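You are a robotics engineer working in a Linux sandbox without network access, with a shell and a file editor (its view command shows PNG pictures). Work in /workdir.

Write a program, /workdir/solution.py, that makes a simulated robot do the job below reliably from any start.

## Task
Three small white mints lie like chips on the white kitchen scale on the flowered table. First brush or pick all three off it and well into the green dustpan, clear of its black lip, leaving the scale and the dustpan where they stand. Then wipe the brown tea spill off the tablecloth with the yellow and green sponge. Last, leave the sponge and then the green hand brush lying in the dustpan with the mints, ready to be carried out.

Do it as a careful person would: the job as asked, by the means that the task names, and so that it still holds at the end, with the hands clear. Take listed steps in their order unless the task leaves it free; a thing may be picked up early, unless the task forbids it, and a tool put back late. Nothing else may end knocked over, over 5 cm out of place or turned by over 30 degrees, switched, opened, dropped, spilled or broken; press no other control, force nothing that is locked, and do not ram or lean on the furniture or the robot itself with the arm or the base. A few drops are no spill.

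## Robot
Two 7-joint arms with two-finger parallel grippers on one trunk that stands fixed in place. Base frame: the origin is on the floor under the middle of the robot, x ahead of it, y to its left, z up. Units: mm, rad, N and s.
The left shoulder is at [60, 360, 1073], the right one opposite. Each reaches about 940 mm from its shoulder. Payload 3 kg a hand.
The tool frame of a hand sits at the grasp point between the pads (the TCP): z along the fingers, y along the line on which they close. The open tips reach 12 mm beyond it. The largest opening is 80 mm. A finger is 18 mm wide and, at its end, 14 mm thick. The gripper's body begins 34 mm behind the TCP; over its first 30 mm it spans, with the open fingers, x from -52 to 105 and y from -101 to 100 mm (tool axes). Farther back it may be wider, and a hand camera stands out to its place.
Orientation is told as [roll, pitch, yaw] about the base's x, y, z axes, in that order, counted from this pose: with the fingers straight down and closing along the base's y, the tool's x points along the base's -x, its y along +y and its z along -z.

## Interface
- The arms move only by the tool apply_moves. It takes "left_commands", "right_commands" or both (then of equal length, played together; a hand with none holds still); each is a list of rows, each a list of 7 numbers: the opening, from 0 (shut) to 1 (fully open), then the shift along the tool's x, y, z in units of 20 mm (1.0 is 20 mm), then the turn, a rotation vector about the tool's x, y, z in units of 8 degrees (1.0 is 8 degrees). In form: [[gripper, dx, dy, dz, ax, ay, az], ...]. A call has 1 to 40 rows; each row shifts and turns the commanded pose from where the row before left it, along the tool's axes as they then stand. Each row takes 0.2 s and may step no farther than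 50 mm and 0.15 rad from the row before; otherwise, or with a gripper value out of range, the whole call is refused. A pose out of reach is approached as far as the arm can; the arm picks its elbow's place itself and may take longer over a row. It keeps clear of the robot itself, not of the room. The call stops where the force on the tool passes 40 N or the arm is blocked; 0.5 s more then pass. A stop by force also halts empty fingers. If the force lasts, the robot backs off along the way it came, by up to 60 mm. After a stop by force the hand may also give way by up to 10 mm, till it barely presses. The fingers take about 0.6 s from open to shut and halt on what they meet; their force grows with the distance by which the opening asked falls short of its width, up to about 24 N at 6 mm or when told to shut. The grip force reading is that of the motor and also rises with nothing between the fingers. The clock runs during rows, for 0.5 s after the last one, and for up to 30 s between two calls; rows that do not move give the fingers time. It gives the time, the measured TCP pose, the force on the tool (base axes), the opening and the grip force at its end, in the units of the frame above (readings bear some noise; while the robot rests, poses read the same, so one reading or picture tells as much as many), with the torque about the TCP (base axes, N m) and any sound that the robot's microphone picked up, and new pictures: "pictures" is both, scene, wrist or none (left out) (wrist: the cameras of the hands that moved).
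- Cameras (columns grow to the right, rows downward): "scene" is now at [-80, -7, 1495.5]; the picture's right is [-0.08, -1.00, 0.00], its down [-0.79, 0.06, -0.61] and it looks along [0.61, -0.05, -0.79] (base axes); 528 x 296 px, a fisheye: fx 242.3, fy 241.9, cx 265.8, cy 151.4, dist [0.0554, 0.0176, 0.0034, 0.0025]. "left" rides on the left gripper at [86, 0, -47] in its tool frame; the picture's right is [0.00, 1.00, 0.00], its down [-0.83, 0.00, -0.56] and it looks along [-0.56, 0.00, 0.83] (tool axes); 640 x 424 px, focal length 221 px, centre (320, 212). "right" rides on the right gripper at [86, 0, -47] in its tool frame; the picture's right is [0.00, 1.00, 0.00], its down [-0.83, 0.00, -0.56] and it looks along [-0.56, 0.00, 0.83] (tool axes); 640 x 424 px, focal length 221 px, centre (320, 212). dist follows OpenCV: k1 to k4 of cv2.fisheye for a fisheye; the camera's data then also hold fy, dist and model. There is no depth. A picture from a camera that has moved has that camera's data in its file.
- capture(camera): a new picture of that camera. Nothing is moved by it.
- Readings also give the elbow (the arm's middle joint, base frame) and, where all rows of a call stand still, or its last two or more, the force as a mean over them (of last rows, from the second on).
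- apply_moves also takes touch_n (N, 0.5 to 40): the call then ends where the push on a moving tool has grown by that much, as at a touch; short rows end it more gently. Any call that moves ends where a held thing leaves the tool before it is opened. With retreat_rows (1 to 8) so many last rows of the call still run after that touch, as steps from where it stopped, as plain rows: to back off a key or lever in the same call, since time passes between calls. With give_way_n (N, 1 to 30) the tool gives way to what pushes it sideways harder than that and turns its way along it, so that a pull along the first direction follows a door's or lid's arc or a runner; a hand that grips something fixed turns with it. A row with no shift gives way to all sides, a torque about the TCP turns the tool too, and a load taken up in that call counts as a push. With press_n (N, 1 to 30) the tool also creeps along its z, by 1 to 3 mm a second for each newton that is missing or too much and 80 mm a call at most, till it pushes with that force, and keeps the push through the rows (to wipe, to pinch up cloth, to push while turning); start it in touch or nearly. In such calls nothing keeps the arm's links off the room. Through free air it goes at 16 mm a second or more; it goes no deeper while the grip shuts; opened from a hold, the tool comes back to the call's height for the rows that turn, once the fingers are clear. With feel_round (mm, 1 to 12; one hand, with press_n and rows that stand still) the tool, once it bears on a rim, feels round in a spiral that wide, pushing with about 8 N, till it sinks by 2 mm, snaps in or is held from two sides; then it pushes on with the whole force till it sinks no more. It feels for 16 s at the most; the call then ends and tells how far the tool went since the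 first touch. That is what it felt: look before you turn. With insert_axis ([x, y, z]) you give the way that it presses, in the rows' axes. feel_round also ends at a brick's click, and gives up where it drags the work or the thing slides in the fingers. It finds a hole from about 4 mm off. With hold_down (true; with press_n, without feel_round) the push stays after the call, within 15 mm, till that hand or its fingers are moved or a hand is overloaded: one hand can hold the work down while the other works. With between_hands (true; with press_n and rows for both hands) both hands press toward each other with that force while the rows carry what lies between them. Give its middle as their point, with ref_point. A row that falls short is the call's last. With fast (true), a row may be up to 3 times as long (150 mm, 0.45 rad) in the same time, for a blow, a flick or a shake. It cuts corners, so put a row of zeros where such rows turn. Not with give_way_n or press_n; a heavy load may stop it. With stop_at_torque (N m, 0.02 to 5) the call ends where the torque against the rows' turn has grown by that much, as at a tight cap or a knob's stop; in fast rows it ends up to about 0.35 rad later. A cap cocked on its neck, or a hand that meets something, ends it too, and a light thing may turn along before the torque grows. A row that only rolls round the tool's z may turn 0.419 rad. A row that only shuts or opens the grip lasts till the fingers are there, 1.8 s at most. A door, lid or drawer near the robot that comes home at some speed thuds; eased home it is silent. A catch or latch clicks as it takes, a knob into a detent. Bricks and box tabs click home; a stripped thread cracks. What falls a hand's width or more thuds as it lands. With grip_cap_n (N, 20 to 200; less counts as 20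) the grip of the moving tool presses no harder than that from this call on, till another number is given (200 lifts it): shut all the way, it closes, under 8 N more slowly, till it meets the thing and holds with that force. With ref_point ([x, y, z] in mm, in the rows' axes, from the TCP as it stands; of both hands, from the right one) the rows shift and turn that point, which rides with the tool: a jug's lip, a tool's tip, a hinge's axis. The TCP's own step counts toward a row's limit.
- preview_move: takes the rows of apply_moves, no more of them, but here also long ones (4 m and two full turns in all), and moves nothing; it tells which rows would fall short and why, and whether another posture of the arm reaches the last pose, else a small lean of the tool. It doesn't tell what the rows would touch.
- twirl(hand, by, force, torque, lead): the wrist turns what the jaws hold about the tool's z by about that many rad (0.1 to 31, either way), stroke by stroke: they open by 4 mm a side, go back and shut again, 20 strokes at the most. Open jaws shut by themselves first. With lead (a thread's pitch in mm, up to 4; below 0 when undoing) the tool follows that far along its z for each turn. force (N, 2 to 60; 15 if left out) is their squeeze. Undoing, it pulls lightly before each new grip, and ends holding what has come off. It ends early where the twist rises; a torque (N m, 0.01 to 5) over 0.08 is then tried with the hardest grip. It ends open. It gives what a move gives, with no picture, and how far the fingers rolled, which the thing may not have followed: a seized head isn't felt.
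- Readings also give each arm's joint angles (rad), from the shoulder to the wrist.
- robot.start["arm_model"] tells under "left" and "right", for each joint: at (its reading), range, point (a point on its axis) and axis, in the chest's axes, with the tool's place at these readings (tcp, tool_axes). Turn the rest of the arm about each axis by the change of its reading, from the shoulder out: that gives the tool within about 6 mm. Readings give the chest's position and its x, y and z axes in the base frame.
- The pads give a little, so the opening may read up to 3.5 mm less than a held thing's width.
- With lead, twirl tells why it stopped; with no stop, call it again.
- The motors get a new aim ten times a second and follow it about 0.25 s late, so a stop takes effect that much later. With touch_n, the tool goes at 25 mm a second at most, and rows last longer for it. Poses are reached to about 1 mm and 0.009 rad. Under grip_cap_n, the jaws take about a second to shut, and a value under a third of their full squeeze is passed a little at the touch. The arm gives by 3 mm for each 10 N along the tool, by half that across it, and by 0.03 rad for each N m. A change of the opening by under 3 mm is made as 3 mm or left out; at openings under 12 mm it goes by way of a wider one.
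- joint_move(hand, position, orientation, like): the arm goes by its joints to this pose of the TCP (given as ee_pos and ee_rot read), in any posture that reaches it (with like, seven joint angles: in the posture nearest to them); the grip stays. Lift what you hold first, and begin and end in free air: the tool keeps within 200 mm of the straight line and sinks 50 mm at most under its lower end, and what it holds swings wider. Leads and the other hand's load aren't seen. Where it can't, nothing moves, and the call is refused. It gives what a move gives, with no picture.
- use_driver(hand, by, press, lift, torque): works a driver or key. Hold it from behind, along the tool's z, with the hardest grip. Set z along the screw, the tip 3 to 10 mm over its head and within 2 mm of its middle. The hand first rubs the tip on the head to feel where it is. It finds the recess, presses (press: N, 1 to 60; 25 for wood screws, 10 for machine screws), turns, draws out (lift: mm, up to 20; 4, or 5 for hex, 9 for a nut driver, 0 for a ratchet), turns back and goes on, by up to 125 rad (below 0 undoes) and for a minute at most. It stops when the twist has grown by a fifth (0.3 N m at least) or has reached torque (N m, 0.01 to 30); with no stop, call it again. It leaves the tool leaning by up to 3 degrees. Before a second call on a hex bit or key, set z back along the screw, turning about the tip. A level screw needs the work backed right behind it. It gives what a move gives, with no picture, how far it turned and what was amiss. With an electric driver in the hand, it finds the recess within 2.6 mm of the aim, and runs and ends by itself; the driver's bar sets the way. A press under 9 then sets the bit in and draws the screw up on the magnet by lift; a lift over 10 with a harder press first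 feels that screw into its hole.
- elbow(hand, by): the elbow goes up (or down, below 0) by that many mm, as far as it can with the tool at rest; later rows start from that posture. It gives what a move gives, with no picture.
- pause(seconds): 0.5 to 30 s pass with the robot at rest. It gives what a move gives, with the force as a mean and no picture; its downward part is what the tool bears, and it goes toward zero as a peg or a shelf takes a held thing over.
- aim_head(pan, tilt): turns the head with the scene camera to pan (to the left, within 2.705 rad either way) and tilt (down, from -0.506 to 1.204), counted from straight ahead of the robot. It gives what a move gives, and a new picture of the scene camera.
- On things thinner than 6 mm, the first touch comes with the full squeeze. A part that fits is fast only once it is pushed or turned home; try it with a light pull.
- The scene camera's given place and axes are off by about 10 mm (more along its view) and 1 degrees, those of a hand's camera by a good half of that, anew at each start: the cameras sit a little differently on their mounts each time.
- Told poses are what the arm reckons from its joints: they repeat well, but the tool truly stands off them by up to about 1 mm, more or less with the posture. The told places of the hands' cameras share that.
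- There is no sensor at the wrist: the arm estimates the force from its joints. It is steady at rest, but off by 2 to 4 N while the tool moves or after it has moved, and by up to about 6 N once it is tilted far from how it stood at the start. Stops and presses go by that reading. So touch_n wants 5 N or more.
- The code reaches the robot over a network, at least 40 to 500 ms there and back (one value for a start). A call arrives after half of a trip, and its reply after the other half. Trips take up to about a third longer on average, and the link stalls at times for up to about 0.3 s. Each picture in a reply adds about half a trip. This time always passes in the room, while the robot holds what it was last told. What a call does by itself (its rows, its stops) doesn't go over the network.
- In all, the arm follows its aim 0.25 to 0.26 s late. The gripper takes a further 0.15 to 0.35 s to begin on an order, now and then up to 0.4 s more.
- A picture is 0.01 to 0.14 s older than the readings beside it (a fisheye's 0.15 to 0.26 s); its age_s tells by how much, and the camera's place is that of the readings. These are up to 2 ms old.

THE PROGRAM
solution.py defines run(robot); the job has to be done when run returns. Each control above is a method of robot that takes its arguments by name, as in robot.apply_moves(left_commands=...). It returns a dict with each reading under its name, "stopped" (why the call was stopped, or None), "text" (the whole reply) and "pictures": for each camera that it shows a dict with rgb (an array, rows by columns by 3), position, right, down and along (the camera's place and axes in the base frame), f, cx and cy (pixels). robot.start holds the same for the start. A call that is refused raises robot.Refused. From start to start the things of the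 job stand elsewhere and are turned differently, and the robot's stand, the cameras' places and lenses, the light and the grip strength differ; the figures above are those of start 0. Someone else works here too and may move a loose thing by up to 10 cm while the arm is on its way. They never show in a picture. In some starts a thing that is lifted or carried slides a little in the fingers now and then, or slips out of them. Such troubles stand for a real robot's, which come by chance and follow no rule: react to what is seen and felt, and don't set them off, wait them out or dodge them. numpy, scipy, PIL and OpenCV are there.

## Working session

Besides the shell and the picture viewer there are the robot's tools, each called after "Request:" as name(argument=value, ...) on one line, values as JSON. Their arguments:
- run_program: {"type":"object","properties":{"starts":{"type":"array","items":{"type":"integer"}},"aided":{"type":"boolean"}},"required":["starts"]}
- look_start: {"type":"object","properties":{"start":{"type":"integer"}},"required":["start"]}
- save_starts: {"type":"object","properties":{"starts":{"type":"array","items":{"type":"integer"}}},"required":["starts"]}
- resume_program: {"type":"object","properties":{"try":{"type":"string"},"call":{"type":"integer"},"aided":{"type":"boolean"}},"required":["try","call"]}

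Start 0 reads:
time: 0.0
left_ee_pos: [525.3, 105.8, 1064.2]
left_ee_rot: [0.0, 0.0, 0.002]
left_wrist_force: [0.0, 0.0, 0.0]
left_moment: [0.0, 0.0, 0.0]
left_finger_gap: 80.2
left_grip_force: 0.0
left_joint angles: [0.384, -0.044, 0.115, 2.138, 0.005, 1.045, 0.497]
left_elbow: [119.9, 325.8, 1391.9]
right_ee_pos: [423.8, -313.6, 1041.2]
right_ee_rot: [0.0, 0.0, 0.0]
right_wrist_force: [0.0, 0.0, 0.0]
right_moment: [0.0, 0.0, 0.0]
right_finger_gap: 80.2
right_grip_force: 0.1
right_joint angles: [0.045, -0.532, 0.079, 2.674, 0.047, 0.998, 0.087]
right_elbow: [-29.9, -357.9, 1387.0]
chest position: [0.1, -0.0, 1072.8]
chest axes: [[1.0, 0.0004, 0.0], [-0.0004, 1.0, 0.0], [0.0, 0.0, 1.0]]
head pan, tilt: [-0.082, 0.909]
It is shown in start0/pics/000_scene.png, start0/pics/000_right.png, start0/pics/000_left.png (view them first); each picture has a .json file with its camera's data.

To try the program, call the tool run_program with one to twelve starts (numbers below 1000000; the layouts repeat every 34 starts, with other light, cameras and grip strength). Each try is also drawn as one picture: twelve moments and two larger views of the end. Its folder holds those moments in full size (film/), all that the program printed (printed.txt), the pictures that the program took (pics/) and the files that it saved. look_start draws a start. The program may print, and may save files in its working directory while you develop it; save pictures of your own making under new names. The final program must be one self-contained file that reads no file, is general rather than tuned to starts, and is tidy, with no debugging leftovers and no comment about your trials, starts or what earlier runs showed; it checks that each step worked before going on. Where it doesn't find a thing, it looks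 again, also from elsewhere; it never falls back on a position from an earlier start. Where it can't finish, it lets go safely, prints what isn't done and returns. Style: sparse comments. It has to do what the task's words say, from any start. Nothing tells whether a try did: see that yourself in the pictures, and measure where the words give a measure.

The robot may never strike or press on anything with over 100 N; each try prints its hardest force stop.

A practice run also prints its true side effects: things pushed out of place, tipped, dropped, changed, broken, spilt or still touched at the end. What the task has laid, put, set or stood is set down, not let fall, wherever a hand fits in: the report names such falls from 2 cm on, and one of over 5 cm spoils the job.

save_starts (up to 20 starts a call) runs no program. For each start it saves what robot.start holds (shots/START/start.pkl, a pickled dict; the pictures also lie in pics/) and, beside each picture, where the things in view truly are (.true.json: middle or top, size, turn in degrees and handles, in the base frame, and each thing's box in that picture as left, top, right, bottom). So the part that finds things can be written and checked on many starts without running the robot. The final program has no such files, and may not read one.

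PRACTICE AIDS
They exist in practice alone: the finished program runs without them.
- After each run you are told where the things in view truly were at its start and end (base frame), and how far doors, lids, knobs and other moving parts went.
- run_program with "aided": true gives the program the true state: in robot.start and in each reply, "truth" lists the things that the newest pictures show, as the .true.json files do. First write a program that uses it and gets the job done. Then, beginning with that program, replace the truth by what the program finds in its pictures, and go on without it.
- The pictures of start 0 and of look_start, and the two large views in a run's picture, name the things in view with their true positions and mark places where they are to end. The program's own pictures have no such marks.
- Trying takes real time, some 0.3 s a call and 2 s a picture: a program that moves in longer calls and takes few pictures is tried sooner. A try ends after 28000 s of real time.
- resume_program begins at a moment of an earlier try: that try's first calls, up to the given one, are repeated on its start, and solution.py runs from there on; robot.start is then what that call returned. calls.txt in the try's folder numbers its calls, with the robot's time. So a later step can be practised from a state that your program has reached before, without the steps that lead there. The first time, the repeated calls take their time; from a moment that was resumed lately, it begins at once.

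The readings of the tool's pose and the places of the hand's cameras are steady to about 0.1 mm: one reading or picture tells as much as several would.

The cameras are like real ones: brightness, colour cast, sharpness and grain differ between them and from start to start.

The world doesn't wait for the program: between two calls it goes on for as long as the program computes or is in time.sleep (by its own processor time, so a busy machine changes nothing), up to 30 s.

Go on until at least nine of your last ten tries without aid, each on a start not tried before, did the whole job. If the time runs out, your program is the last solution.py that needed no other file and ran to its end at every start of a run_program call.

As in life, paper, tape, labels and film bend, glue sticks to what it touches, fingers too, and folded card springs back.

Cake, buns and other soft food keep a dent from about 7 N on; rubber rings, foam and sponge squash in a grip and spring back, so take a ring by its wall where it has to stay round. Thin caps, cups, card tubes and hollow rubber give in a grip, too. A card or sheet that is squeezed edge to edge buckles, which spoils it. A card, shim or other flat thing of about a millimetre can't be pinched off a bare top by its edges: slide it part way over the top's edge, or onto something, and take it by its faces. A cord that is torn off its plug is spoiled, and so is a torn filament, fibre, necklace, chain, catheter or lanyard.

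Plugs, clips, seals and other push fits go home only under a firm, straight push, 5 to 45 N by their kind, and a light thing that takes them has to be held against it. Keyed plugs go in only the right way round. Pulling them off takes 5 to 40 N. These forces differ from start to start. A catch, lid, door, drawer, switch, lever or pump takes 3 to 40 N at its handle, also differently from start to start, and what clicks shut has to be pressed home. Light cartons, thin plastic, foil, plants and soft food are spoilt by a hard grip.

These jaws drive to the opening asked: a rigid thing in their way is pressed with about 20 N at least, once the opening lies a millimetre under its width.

```bash
cd /workdir; ls -laR . | head -50; cat start0/pics/*.json; nproc; free -g; python3 -c "import sys, numpy, scipy, cv2, PIL; print(sys.version, numpy.__version__, scipy.__version__, cv2.__version__, PIL.__version__)"; pip list 2>/dev/null
```

```text
.:
total 16
drwxr-xr-x  4 agent agent 4096 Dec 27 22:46 .
drwxr-xr-x 22 root  root  4096 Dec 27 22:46 ..
drwxr-xr-x  2 agent agent 4096 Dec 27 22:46 pics
drwxr-xr-x  3 agent agent 4096 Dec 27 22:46 start0

./pics:
total 8
drwxr-xr-x 2 agent agent 4096 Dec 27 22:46 .
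drwxr-xr-x 4 agent agent 4096 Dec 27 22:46 ..

./start0:
total 12
drwxr-xr-x 3 agent agent 4096 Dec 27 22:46 .
drwxr-xr-x 4 agent agent 4096 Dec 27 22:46 ..
drwxr-xr-x 2 agent agent 4096 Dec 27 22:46 pics

./start0/pics:
total 1020
drwxr-xr-x 2 agent agent   4096 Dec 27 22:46 .
drwxr-xr-x 3 agent agent   4096 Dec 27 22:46 ..
-rw-r--r-- 1 agent agent    193 Jan  1  1970 000_left.json
-rw-r--r-- 1 agent agent 420968 Jan  1  1970 000_left.png
-rw-r--r-- 1 agent agent    195 Jan  1  1970 000_right.json
-rw-r--r-- 1 agent agent 386286 Jan  1  1970 000_right.png
-rw-r--r-- 1 agent agent    270 Jan  1  1970 000_scene.json
-rw-r--r-- 1 agent agent 211817 Jan  1  1970 000_scene.png
{"position": [440.0, 105.1, 1111.3], "right": [-0.0005, 1.0, -0.0003], "down": [0.8257, 0.0006, 0.5641], "along": [0.5641, 0.0001, -0.8257], "f": 221.2, "cx": 320.0, "cy": 212.0, "age_s": 0.13}{"position": [338.4, -312.8, 1089.0], "right": [0.0002, 1.0, -0.0003], "down": [0.8256, 0.0001, 0.5642], "along": [0.5642, -0.0004, -0.8256], "f": 221.2, "cx": 320.0, "cy": 212.0, "age_s": 0.132}{"position": [-80.0, -7.0, 1495.5], "right": [-0.0822, -0.9966, 0.0], "down": [-0.786, 0.0649, -0.6148], "along": [0.6127, -0.0506, -0.7887], "f": 242.3, "cx": 265.8, "cy": 151.4, "fy": 241.9, "dist": [0.0554, 0.0176, 0.0034, 0.0025], "model": "fisheye", "age_s": 0.202}2
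               total        used        free      shared  buff/cache   available
Mem:               3           0           3           0           0           3
Swap:              0           0           0
3.13.15 (main, Aug  5 2026, 12:25:43) [GCC 15.3.0] 2.3.5 1.16.1 4.12.0 12.3.0
```

View /workdir/start0/pics/000_scene.png

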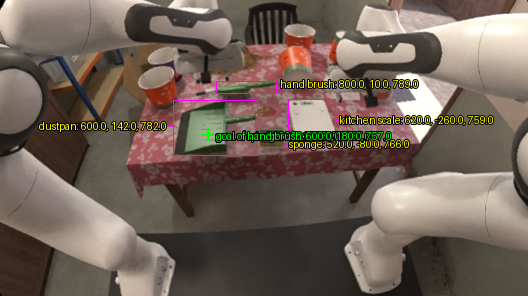

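View /workdir/start0/pics/000_right.png

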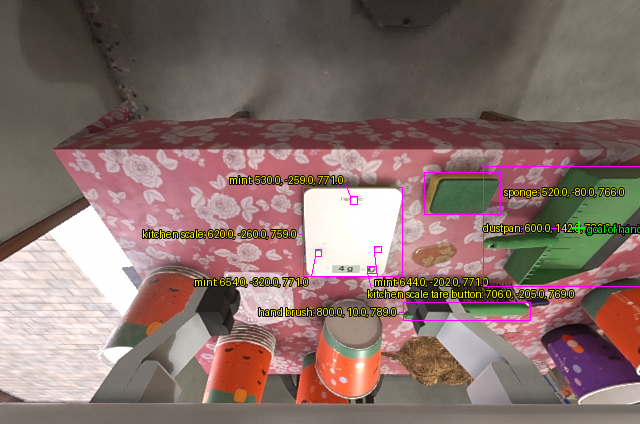

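View /workdir/start0/pics/000_left.png

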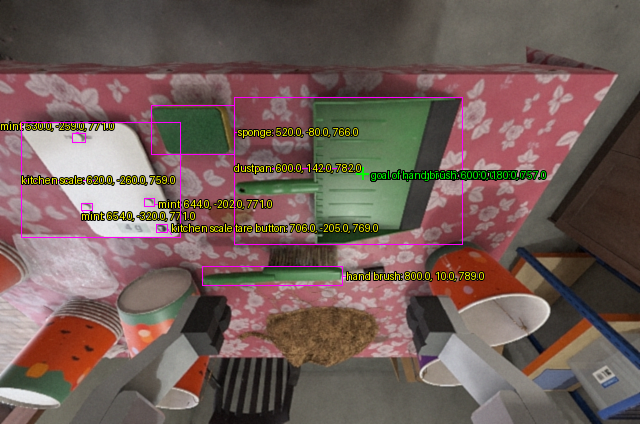

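Request:
save_starts(starts=[0,1,2,3,4,5,6,7,8,9,10,11,12,13,14,15,16,17,18,19])

```text
shots/0: start.pkl, pics/000_scene.true.json, pics/000_right.true.json, pics/000_left.true.json
shots/1: start.pkl, pics/000_scene.true.json, pics/000_right.true.json, pics/000_left.true.json
shots/2: start.pkl, pics/000_scene.true.json, pics/000_right.true.json, pics/000_left.true.json
shots/3: start.pkl, pics/000_scene.true.json, pics/000_right.true.json, pics/000_left.true.json
shots/4: start.pkl, pics/000_scene.true.json, pics/000_right.true.json, pics/000_left.true.json
shots/5: start.pkl, pics/000_scene.true.json, pics/000_right.true.json, pics/000_left.true.json
shots/6: start.pkl, pics/000_scene.true.json, pics/000_right.true.json, pics/000_left.true.json
shots/7: start.pkl, pics/000_scene.true.json, pics/000_right.true.json, pics/000_left.true.json
shots/8: start.pkl, pics/000_scene.true.json, pics/000_right.true.json, pics/000_left.true.json
shots/9: start.pkl, pics/000_scene.true.json, pics/000_right.true.json, pics/000_left.true.json
shots/10: start.pkl, pics/000_scene.true.json, pics/000_right.true.json, pics/000_left.true.json
shots/11: start.pkl, pics/000_scene.true.json, pics/000_right.true.json, pics/000_left.true.json
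shots/12: start.pkl, pics/000_scene.true.json, pics/000_right.true.json, pics/000_left.true.json
shots/13: start.pkl, pics/000_scene.true.json, pics/000_right.true.json, pics/000_left.true.json
shots/14: start.pkl, pics/000_scene.true.json, pics/000_right.true.json, pics/000_left.true.json
shots/15: start.pkl, pics/000_scene.true.json, pics/000_right.true.json, pics/000_left.true.json
shots/16: start.pkl, pics/000_scene.true.json, pics/000_right.true.json, pics/000_left.true.json
shots/17: start.pkl, pics/000_scene.true.json, pics/000_right.true.json, pics/000_left.true.json
shots/18: start.pkl, pics/000_scene.true.json, pics/000_right.true.json, pics/000_left.true.json
shots/19: start.pkl, pics/000_scene.true.json, pics/000_right.true.json, pics/000_left.true.json
```

```bash
cd /workdir; ls -R shots/0; cat shots/0/pics/000_right.true.json; echo; cat shots/0/pics/000_left.true.json; echo; cat shots/0/pics/000_scene.true.json; python3 -c "
import pickle
d=pickle.load(open('shots/0/start.pkl','rb'))
for k,v in d.items():
    if k=='pictures':
        for c,p in v.items():
            print(c,{a:(b if a!='rgb' else b.shape) for a,b in p.items()})
    else: print(k,repr(v))
"
```

```text
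shots/0:
pics
start.pkl

shots/0/pics:
000_left.json
000_left.png
000_left.true.json
000_right.json
000_right.png
000_right.true.json
000_scene.json
000_scene.png
000_scene.true.json
{"time_s": 0.0, "things": [{"name": "mint", "centre": [644.0, -202.0, 771.0], "size": [13.0, 13.0, 6.0], "yaw": 49.0, "tilt": 0, "foot_top_z": [768.0, 774.0], "box": [374, 246, 381, 252]}, {"name": "dustpan", "centre": [600.0, 142.0, 782.0], "size": [343.0, 245.0, 64.0], "yaw": 90.0, "tilt": 0, "foot_top_z": [750.0, 814.0], "handles": [[600.0, 24.0, 799.0]], "box": [483, 166, 640, 286]}, {"name": "mint", "centre": [654.0, -320.0, 771.0], "size": [13.0, 13.0, 6.0], "yaw": -12.0, "tilt": 0, "foot_top_z": [768.0, 774.0], "box": [315, 249, 321, 256]}, {"name": "mint", "centre": [530.0, -259.0, 771.0], "size": [13.0, 13.0, 6.0], "yaw": -151.0, "tilt": 0, "foot_top_z": [768.0, 774.0], "box": [350, 196, 357, 204]}, {"name": "sponge", "centre": [520.0, -80.0, 766.0], "corners": [[490.0, -35.0, 753.0], [490.0, -125.0, 753.0], [550.0, -125.0, 753.0], [550.0, -35.0, 779.0]], "top_z": 782.0, "box": [424, 172, 500, 214]}, {"name": "hand brush", "centre": [800.0, 10.0, 789.0], "size": [284.0, 36.0, 78.0], "yaw": 90.0, "tilt": 0, "foot_top_z": [750.0, 828.0], "handles": [[800.0, -75.0, 813.0]], "box": [403, 302, 530, 320]}, {"name": "kitchen scale", "centre": [620.0, -260.0, 759.0], "size": [170.0, 220.0, 18.0], "yaw": 90.0, "tilt": 0, "foot_top_z": [750.0, 768.0], "box": [303, 187, 402, 276]}, {"name": "kitchen scale tare button", "centre": [706.0, -205.0, 769.0], "handles": [[706.0, -205.0, 771.0]], "moves": "slides", "axis": [0.0, 0.0, -1.0], "now": -0.0, "shut_open": [0.0, 2.0], "box": [367, 266, 376, 273]}]}
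{"time_s": 0.0, "things": [{"name": "mint", "centre": [644.0, -202.0, 771.0], "size": [13.0, 13.0, 6.0], "yaw": 49.0, "tilt": 0, "foot_top_z": [768.0, 774.0], "box": [144, 198, 154, 206]}, {"name": "dustpan", "centre": [600.0, 142.0, 782.0], "size": [343.0, 245.0, 64.0], "yaw": 90.0, "tilt": 0, "foot_top_z": [750.0, 814.0], "handles": [[600.0, 24.0, 799.0]], "box": [234, 97, 462, 244]}, {"name": "mint", "centre": [654.0, -320.0, 771.0], "size": [13.0, 13.0, 6.0], "yaw": -12.0, "tilt": 0, "foot_top_z": [768.0, 774.0], "box": [81, 203, 92, 210]}, {"name": "mint", "centre": [530.0, -259.0, 771.0], "size": [13.0, 13.0, 6.0], "yaw": -151.0, "tilt": 0, "foot_top_z": [768.0, 774.0], "box": [72, 133, 85, 142]}, {"name": "sponge", "centre": [520.0, -80.0, 766.0], "corners": [[490.0, -35.0, 753.0], [490.0, -125.0, 753.0], [550.0, -125.0, 753.0], [550.0, -35.0, 779.0]], "top_z": 782.0, "box": [151, 105, 234, 154]}, {"name": "hand brush", "centre": [800.0, 10.0, 789.0], "size": [284.0, 36.0, 78.0], "yaw": 90.0, "tilt": 0, "foot_top_z": [750.0, 828.0], "handles": [[800.0, -75.0, 813.0]], "box": [202, 266, 342, 285]}, {"name": "kitchen scale", "centre": [620.0, -260.0, 759.0], "size": [170.0, 220.0, 18.0], "yaw": 90.0, "tilt": 0, "foot_top_z": [750.0, 768.0], "box": [21, 122, 180, 237]}, {"name": "kitchen scale tare button", "centre": [706.0, -205.0, 769.0], "handles": [[706.0, -205.0, 771.0]], "moves": "slides", "axis": [0.0, 0.0, -1.0], "now": -0.0, "shut_open": [0.0, 2.0], "box": [156, 224, 167, 232]}]}
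{"time_s": 0.0, "things": [{"name": "mint", "centre": [644.0, -202.0, 771.0], "size": [13.0, 13.0, 6.0], "yaw": 49.0, "tilt": 0, "foot_top_z": [768.0, 774.0]}, {"name": "dustpan", "centre": [600.0, 142.0, 782.0], "size": [343.0, 245.0, 64.0], "yaw": 90.0, "tilt": 0, "foot_top_z": [750.0, 814.0], "handles": [[600.0, 24.0, 799.0]], "box": [173, 100, 257, 155]}, {"name": "mint", "centre": [654.0, -320.0, 771.0], "size": [13.0, 13.0, 6.0], "yaw": -12.0, "tilt": 0, "foot_top_z": [768.0, 774.0]}, {"name": "mint", "centre": [530.0, -259.0, 771.0], "size": [13.0, 13.0, 6.0], "yaw": -151.0, "tilt": 0, "foot_top_z": [768.0, 774.0]}, {"name": "sponge", "centre": [520.0, -80.0, 766.0], "corners": [[490.0, -35.0, 753.0], [490.0, -125.0, 753.0], [550.0, -125.0, 753.0], [550.0, -35.0, 779.0]], "top_z": 782.0, "box": [259, 129, 285, 147]}, {"name": "hand brush", "centre": [800.0, 10.0, 789.0], "size": [284.0, 36.0, 78.0], "yaw": 90.0, "tilt": 0, "foot_top_z": [750.0, 828.0], "handles": [[800.0, -75.0, 813.0]], "box": [216, 81, 276, 93]}, {"name": "kitchen scale", "centre": [620.0, -260.0, 759.0], "size": [170.0, 220.0, 18.0], "yaw": 90.0, "tilt": 0, "foot_top_z": [750.0, 768.0], "box": [288, 99, 335, 138]}, {"name": "kitchen scale tare button", "centre": [706.0, -205.0, 769.0], "handles": [[706.0, -205.0, 771.0]], "moves": "slides", "axis": [0.0, 0.0, -1.0], "now": -0.0, "shut_open": [0.0, 2.0]}]}stopped None
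text 'time: 0.0\nleft_ee_pos: [525.3, 105.8, 1064.2]\nleft_ee_rot: [0.0, 0.0, 0.002]\nleft_wrist_force: [0.0, 0.0, 0.0]\nleft_moment: [0.0, 0.0, 0.0]\nleft_finger_gap: 80.2\nleft_grip_force: 0.0\nleft_joint angles: [0.384, -0.044, 0.115, 2.138, 0.005, 1.045, 0.497]\nleft_elbow: [119.9, 325.8, 1391.9]\nright_ee_pos: [423.8, -313.6, 1041.2]\nright_ee_rot: [0.0, 0.0, 0.0]\nright_wrist_force: [0.0, 0.0, 0.0]\nright_moment: [0.0, 0.0, 0.0]\nright_finger_gap: 80.2\nright_grip_force: 0.1\nright_joint angles: [0.045, -0.532, 0.079, 2.674, 0.047, 0.998, 0.087]\nright_elbow: [-29.9, -357.9, 1387.0]\nchest position: [0.1, -0.0, 1072.8]\nchest axes: [[1.0, 0.0004, 0.0], [-0.0004, 1.0, 0.0], [0.0, 0.0, 1.0]]\nhead pan, tilt: [-0.082, 0.909]'
time 0.0
left_ee_pos [525.3, 105.8, 1064.2]
left_ee_rot [0.0, 0.0, 0.002]
left_wrist_force [0.0, 0.0, 0.0]
left_moment [0.0, 0.0, 0.0]
left_finger_gap 80.2
left_grip_force 0.0
left_joint angles [0.384, -0.044, 0.115, 2.138, 0.005, 1.045, 0.497]
left_elbow [119.9, 325.8, 1391.9]
right_ee_pos [423.8, -313.6, 1041.2]
right_ee_rot [0.0, 0.0, 0.0]
right_wrist_force [0.0, 0.0, 0.0]
right_moment [0.0, 0.0, 0.0]
right_finger_gap 80.2
right_grip_force 0.1
right_joint angles [0.045, -0.532, 0.079, 2.674, 0.047, 0.998, 0.087]
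right_elbow [-29.9, -357.9, 1387.0]
chest position [0.1, -0.0, 1072.8]
chest axes [[1.0, 0.0004, 0.0], [-0.0004, 1.0, 0.0], [0.0, 0.0, 1.0]]
head pan, tilt [-0.082, 0.909]
scene {'position': array([ -80. ,   -7. , 1495.5]), 'right': array([-0.0822, -0.9966,  0.    ]), 'down': array([-0.786 ,  0.0649, -0.6148]), 'along': array([ 0.6127, -0.0506, -0.7887]), 'f': 242.3, 'cx': 265.8, 'cy': 151.4, 'fy': 241.9, 'dist': array([0.0554, 0.0176, 0.0034, 0.0025]), 'model': 'fisheye', 'age_s': 0.202, 'rgb': (296, 528, 3)}
right {'position': array([ 338.4, -312.8, 1089. ]), 'right': array([ 2.e-04,  1.e+00, -3.e-04]), 'down': array([8.256e-01, 1.000e-04, 5.642e-01]), 'along': array([ 5.642e-01, -4.000e-04, -8.256e-01]), 'f': 221.2, 'cx': 320.0, 'cy': 212.0, 'age_s': 0.132, 'rgb': (424, 640, 3)}
left {'position': array([ 440. ,  105.1, 1111.3]), 'right': array([-5.e-04,  1.e+00, -3.e-04]), 'down': array([8.257e-01, 6.000e-04, 5.641e-01]), 'along': array([ 5.641e-01,  1.000e-04, -8.257e-01]), 'f': 221.2, 'cx': 320.0, 'cy': 212.0, 'age_s': 0.13, 'rgb': (424, 640, 3)}
arm_model {'left': {'at': [0.38397, -0.04311, 0.11519, 2.13873, 0.00559, 1.04598, 0.49742], 'range': [[-2.86234, 2.86234], [-1.72788, 1.72788], [-2.86234, 2.86234], [0.10472, 3.03687], [-2.86234, 2.86234], [-0.57596, 3.12414], [-3.64774, 2.07694]], 'point': [[60.0, 360.0, 0.0], [60.0, 360.0, 0.0], [47.4, 365.1, 315.7], [119.7, 325.6, 319.2], [448.0, 147.3, 198.1], [448.0, 147.3, 198.1], [525.4, 105.4, 91.1]], 'axis': [[0.0, 0.0, -1.0], [0.3747, 0.9272, 0.0], [0.04, -0.0162, -0.9991], [0.4787, 0.878, 0.005], [-0.7609, 0.412, 0.5013], [0.4763, 0.8793, 0.0002], [0.0002, -0.0003, 1.0]], 'slides': [False, False, False, False, False, False, False], 'tcp': [525.4, 105.4, -8.9], 'tool_axes': [[-1.0, -0.0009, 0.0002], [-0.0009, 1.0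, 0.0003], [-0.0002, 0.0003, -1.0]]}, 'right': {'at': [0.04555, -0.53215, 0.07837, 2.67437, 0.04712, 0.99833, 0.08709], 'range': [[-2.86234, 2.86234], [-1.72788, 1.72788], [-2.86234, 2.86234], [0.10472, 3.03687], [-2.86234, 2.86234], [-0.57596, 3.12414], [-3.64774, 2.07694]], 'point': [[60.0, -360.0, 0.0], [60.0, -360.0, 0.0], [-100.2, -367.3, 272.3], [-29.7, -357.6, 314.0], [336.0, -321.6, 175.4], [336.0, -321.6, 175.4], [423.7, -313.9, 68.4]], 'axis': [[0.0, 0.0, 1.0], [-0.0455, 0.999, 0.0], [-0.5069, -0.0231, 0.8617], [-0.1128, 0.9928, -0.0397], [0.8375, 0.0735, -0.5414], [-0.0874, 0.9962, -0.0001], [0.0004, 0.0, -1.0]], 'slides': [False, False, False, False, False, False, False], 'tcp': [423.8, -313.9, -31.6], 'tool_axes': [[-1.0, -0.0004, -0.0004], [-0.0004, 1.0, 0.0], [0.0004, 0.0, -1.0]]}}
```

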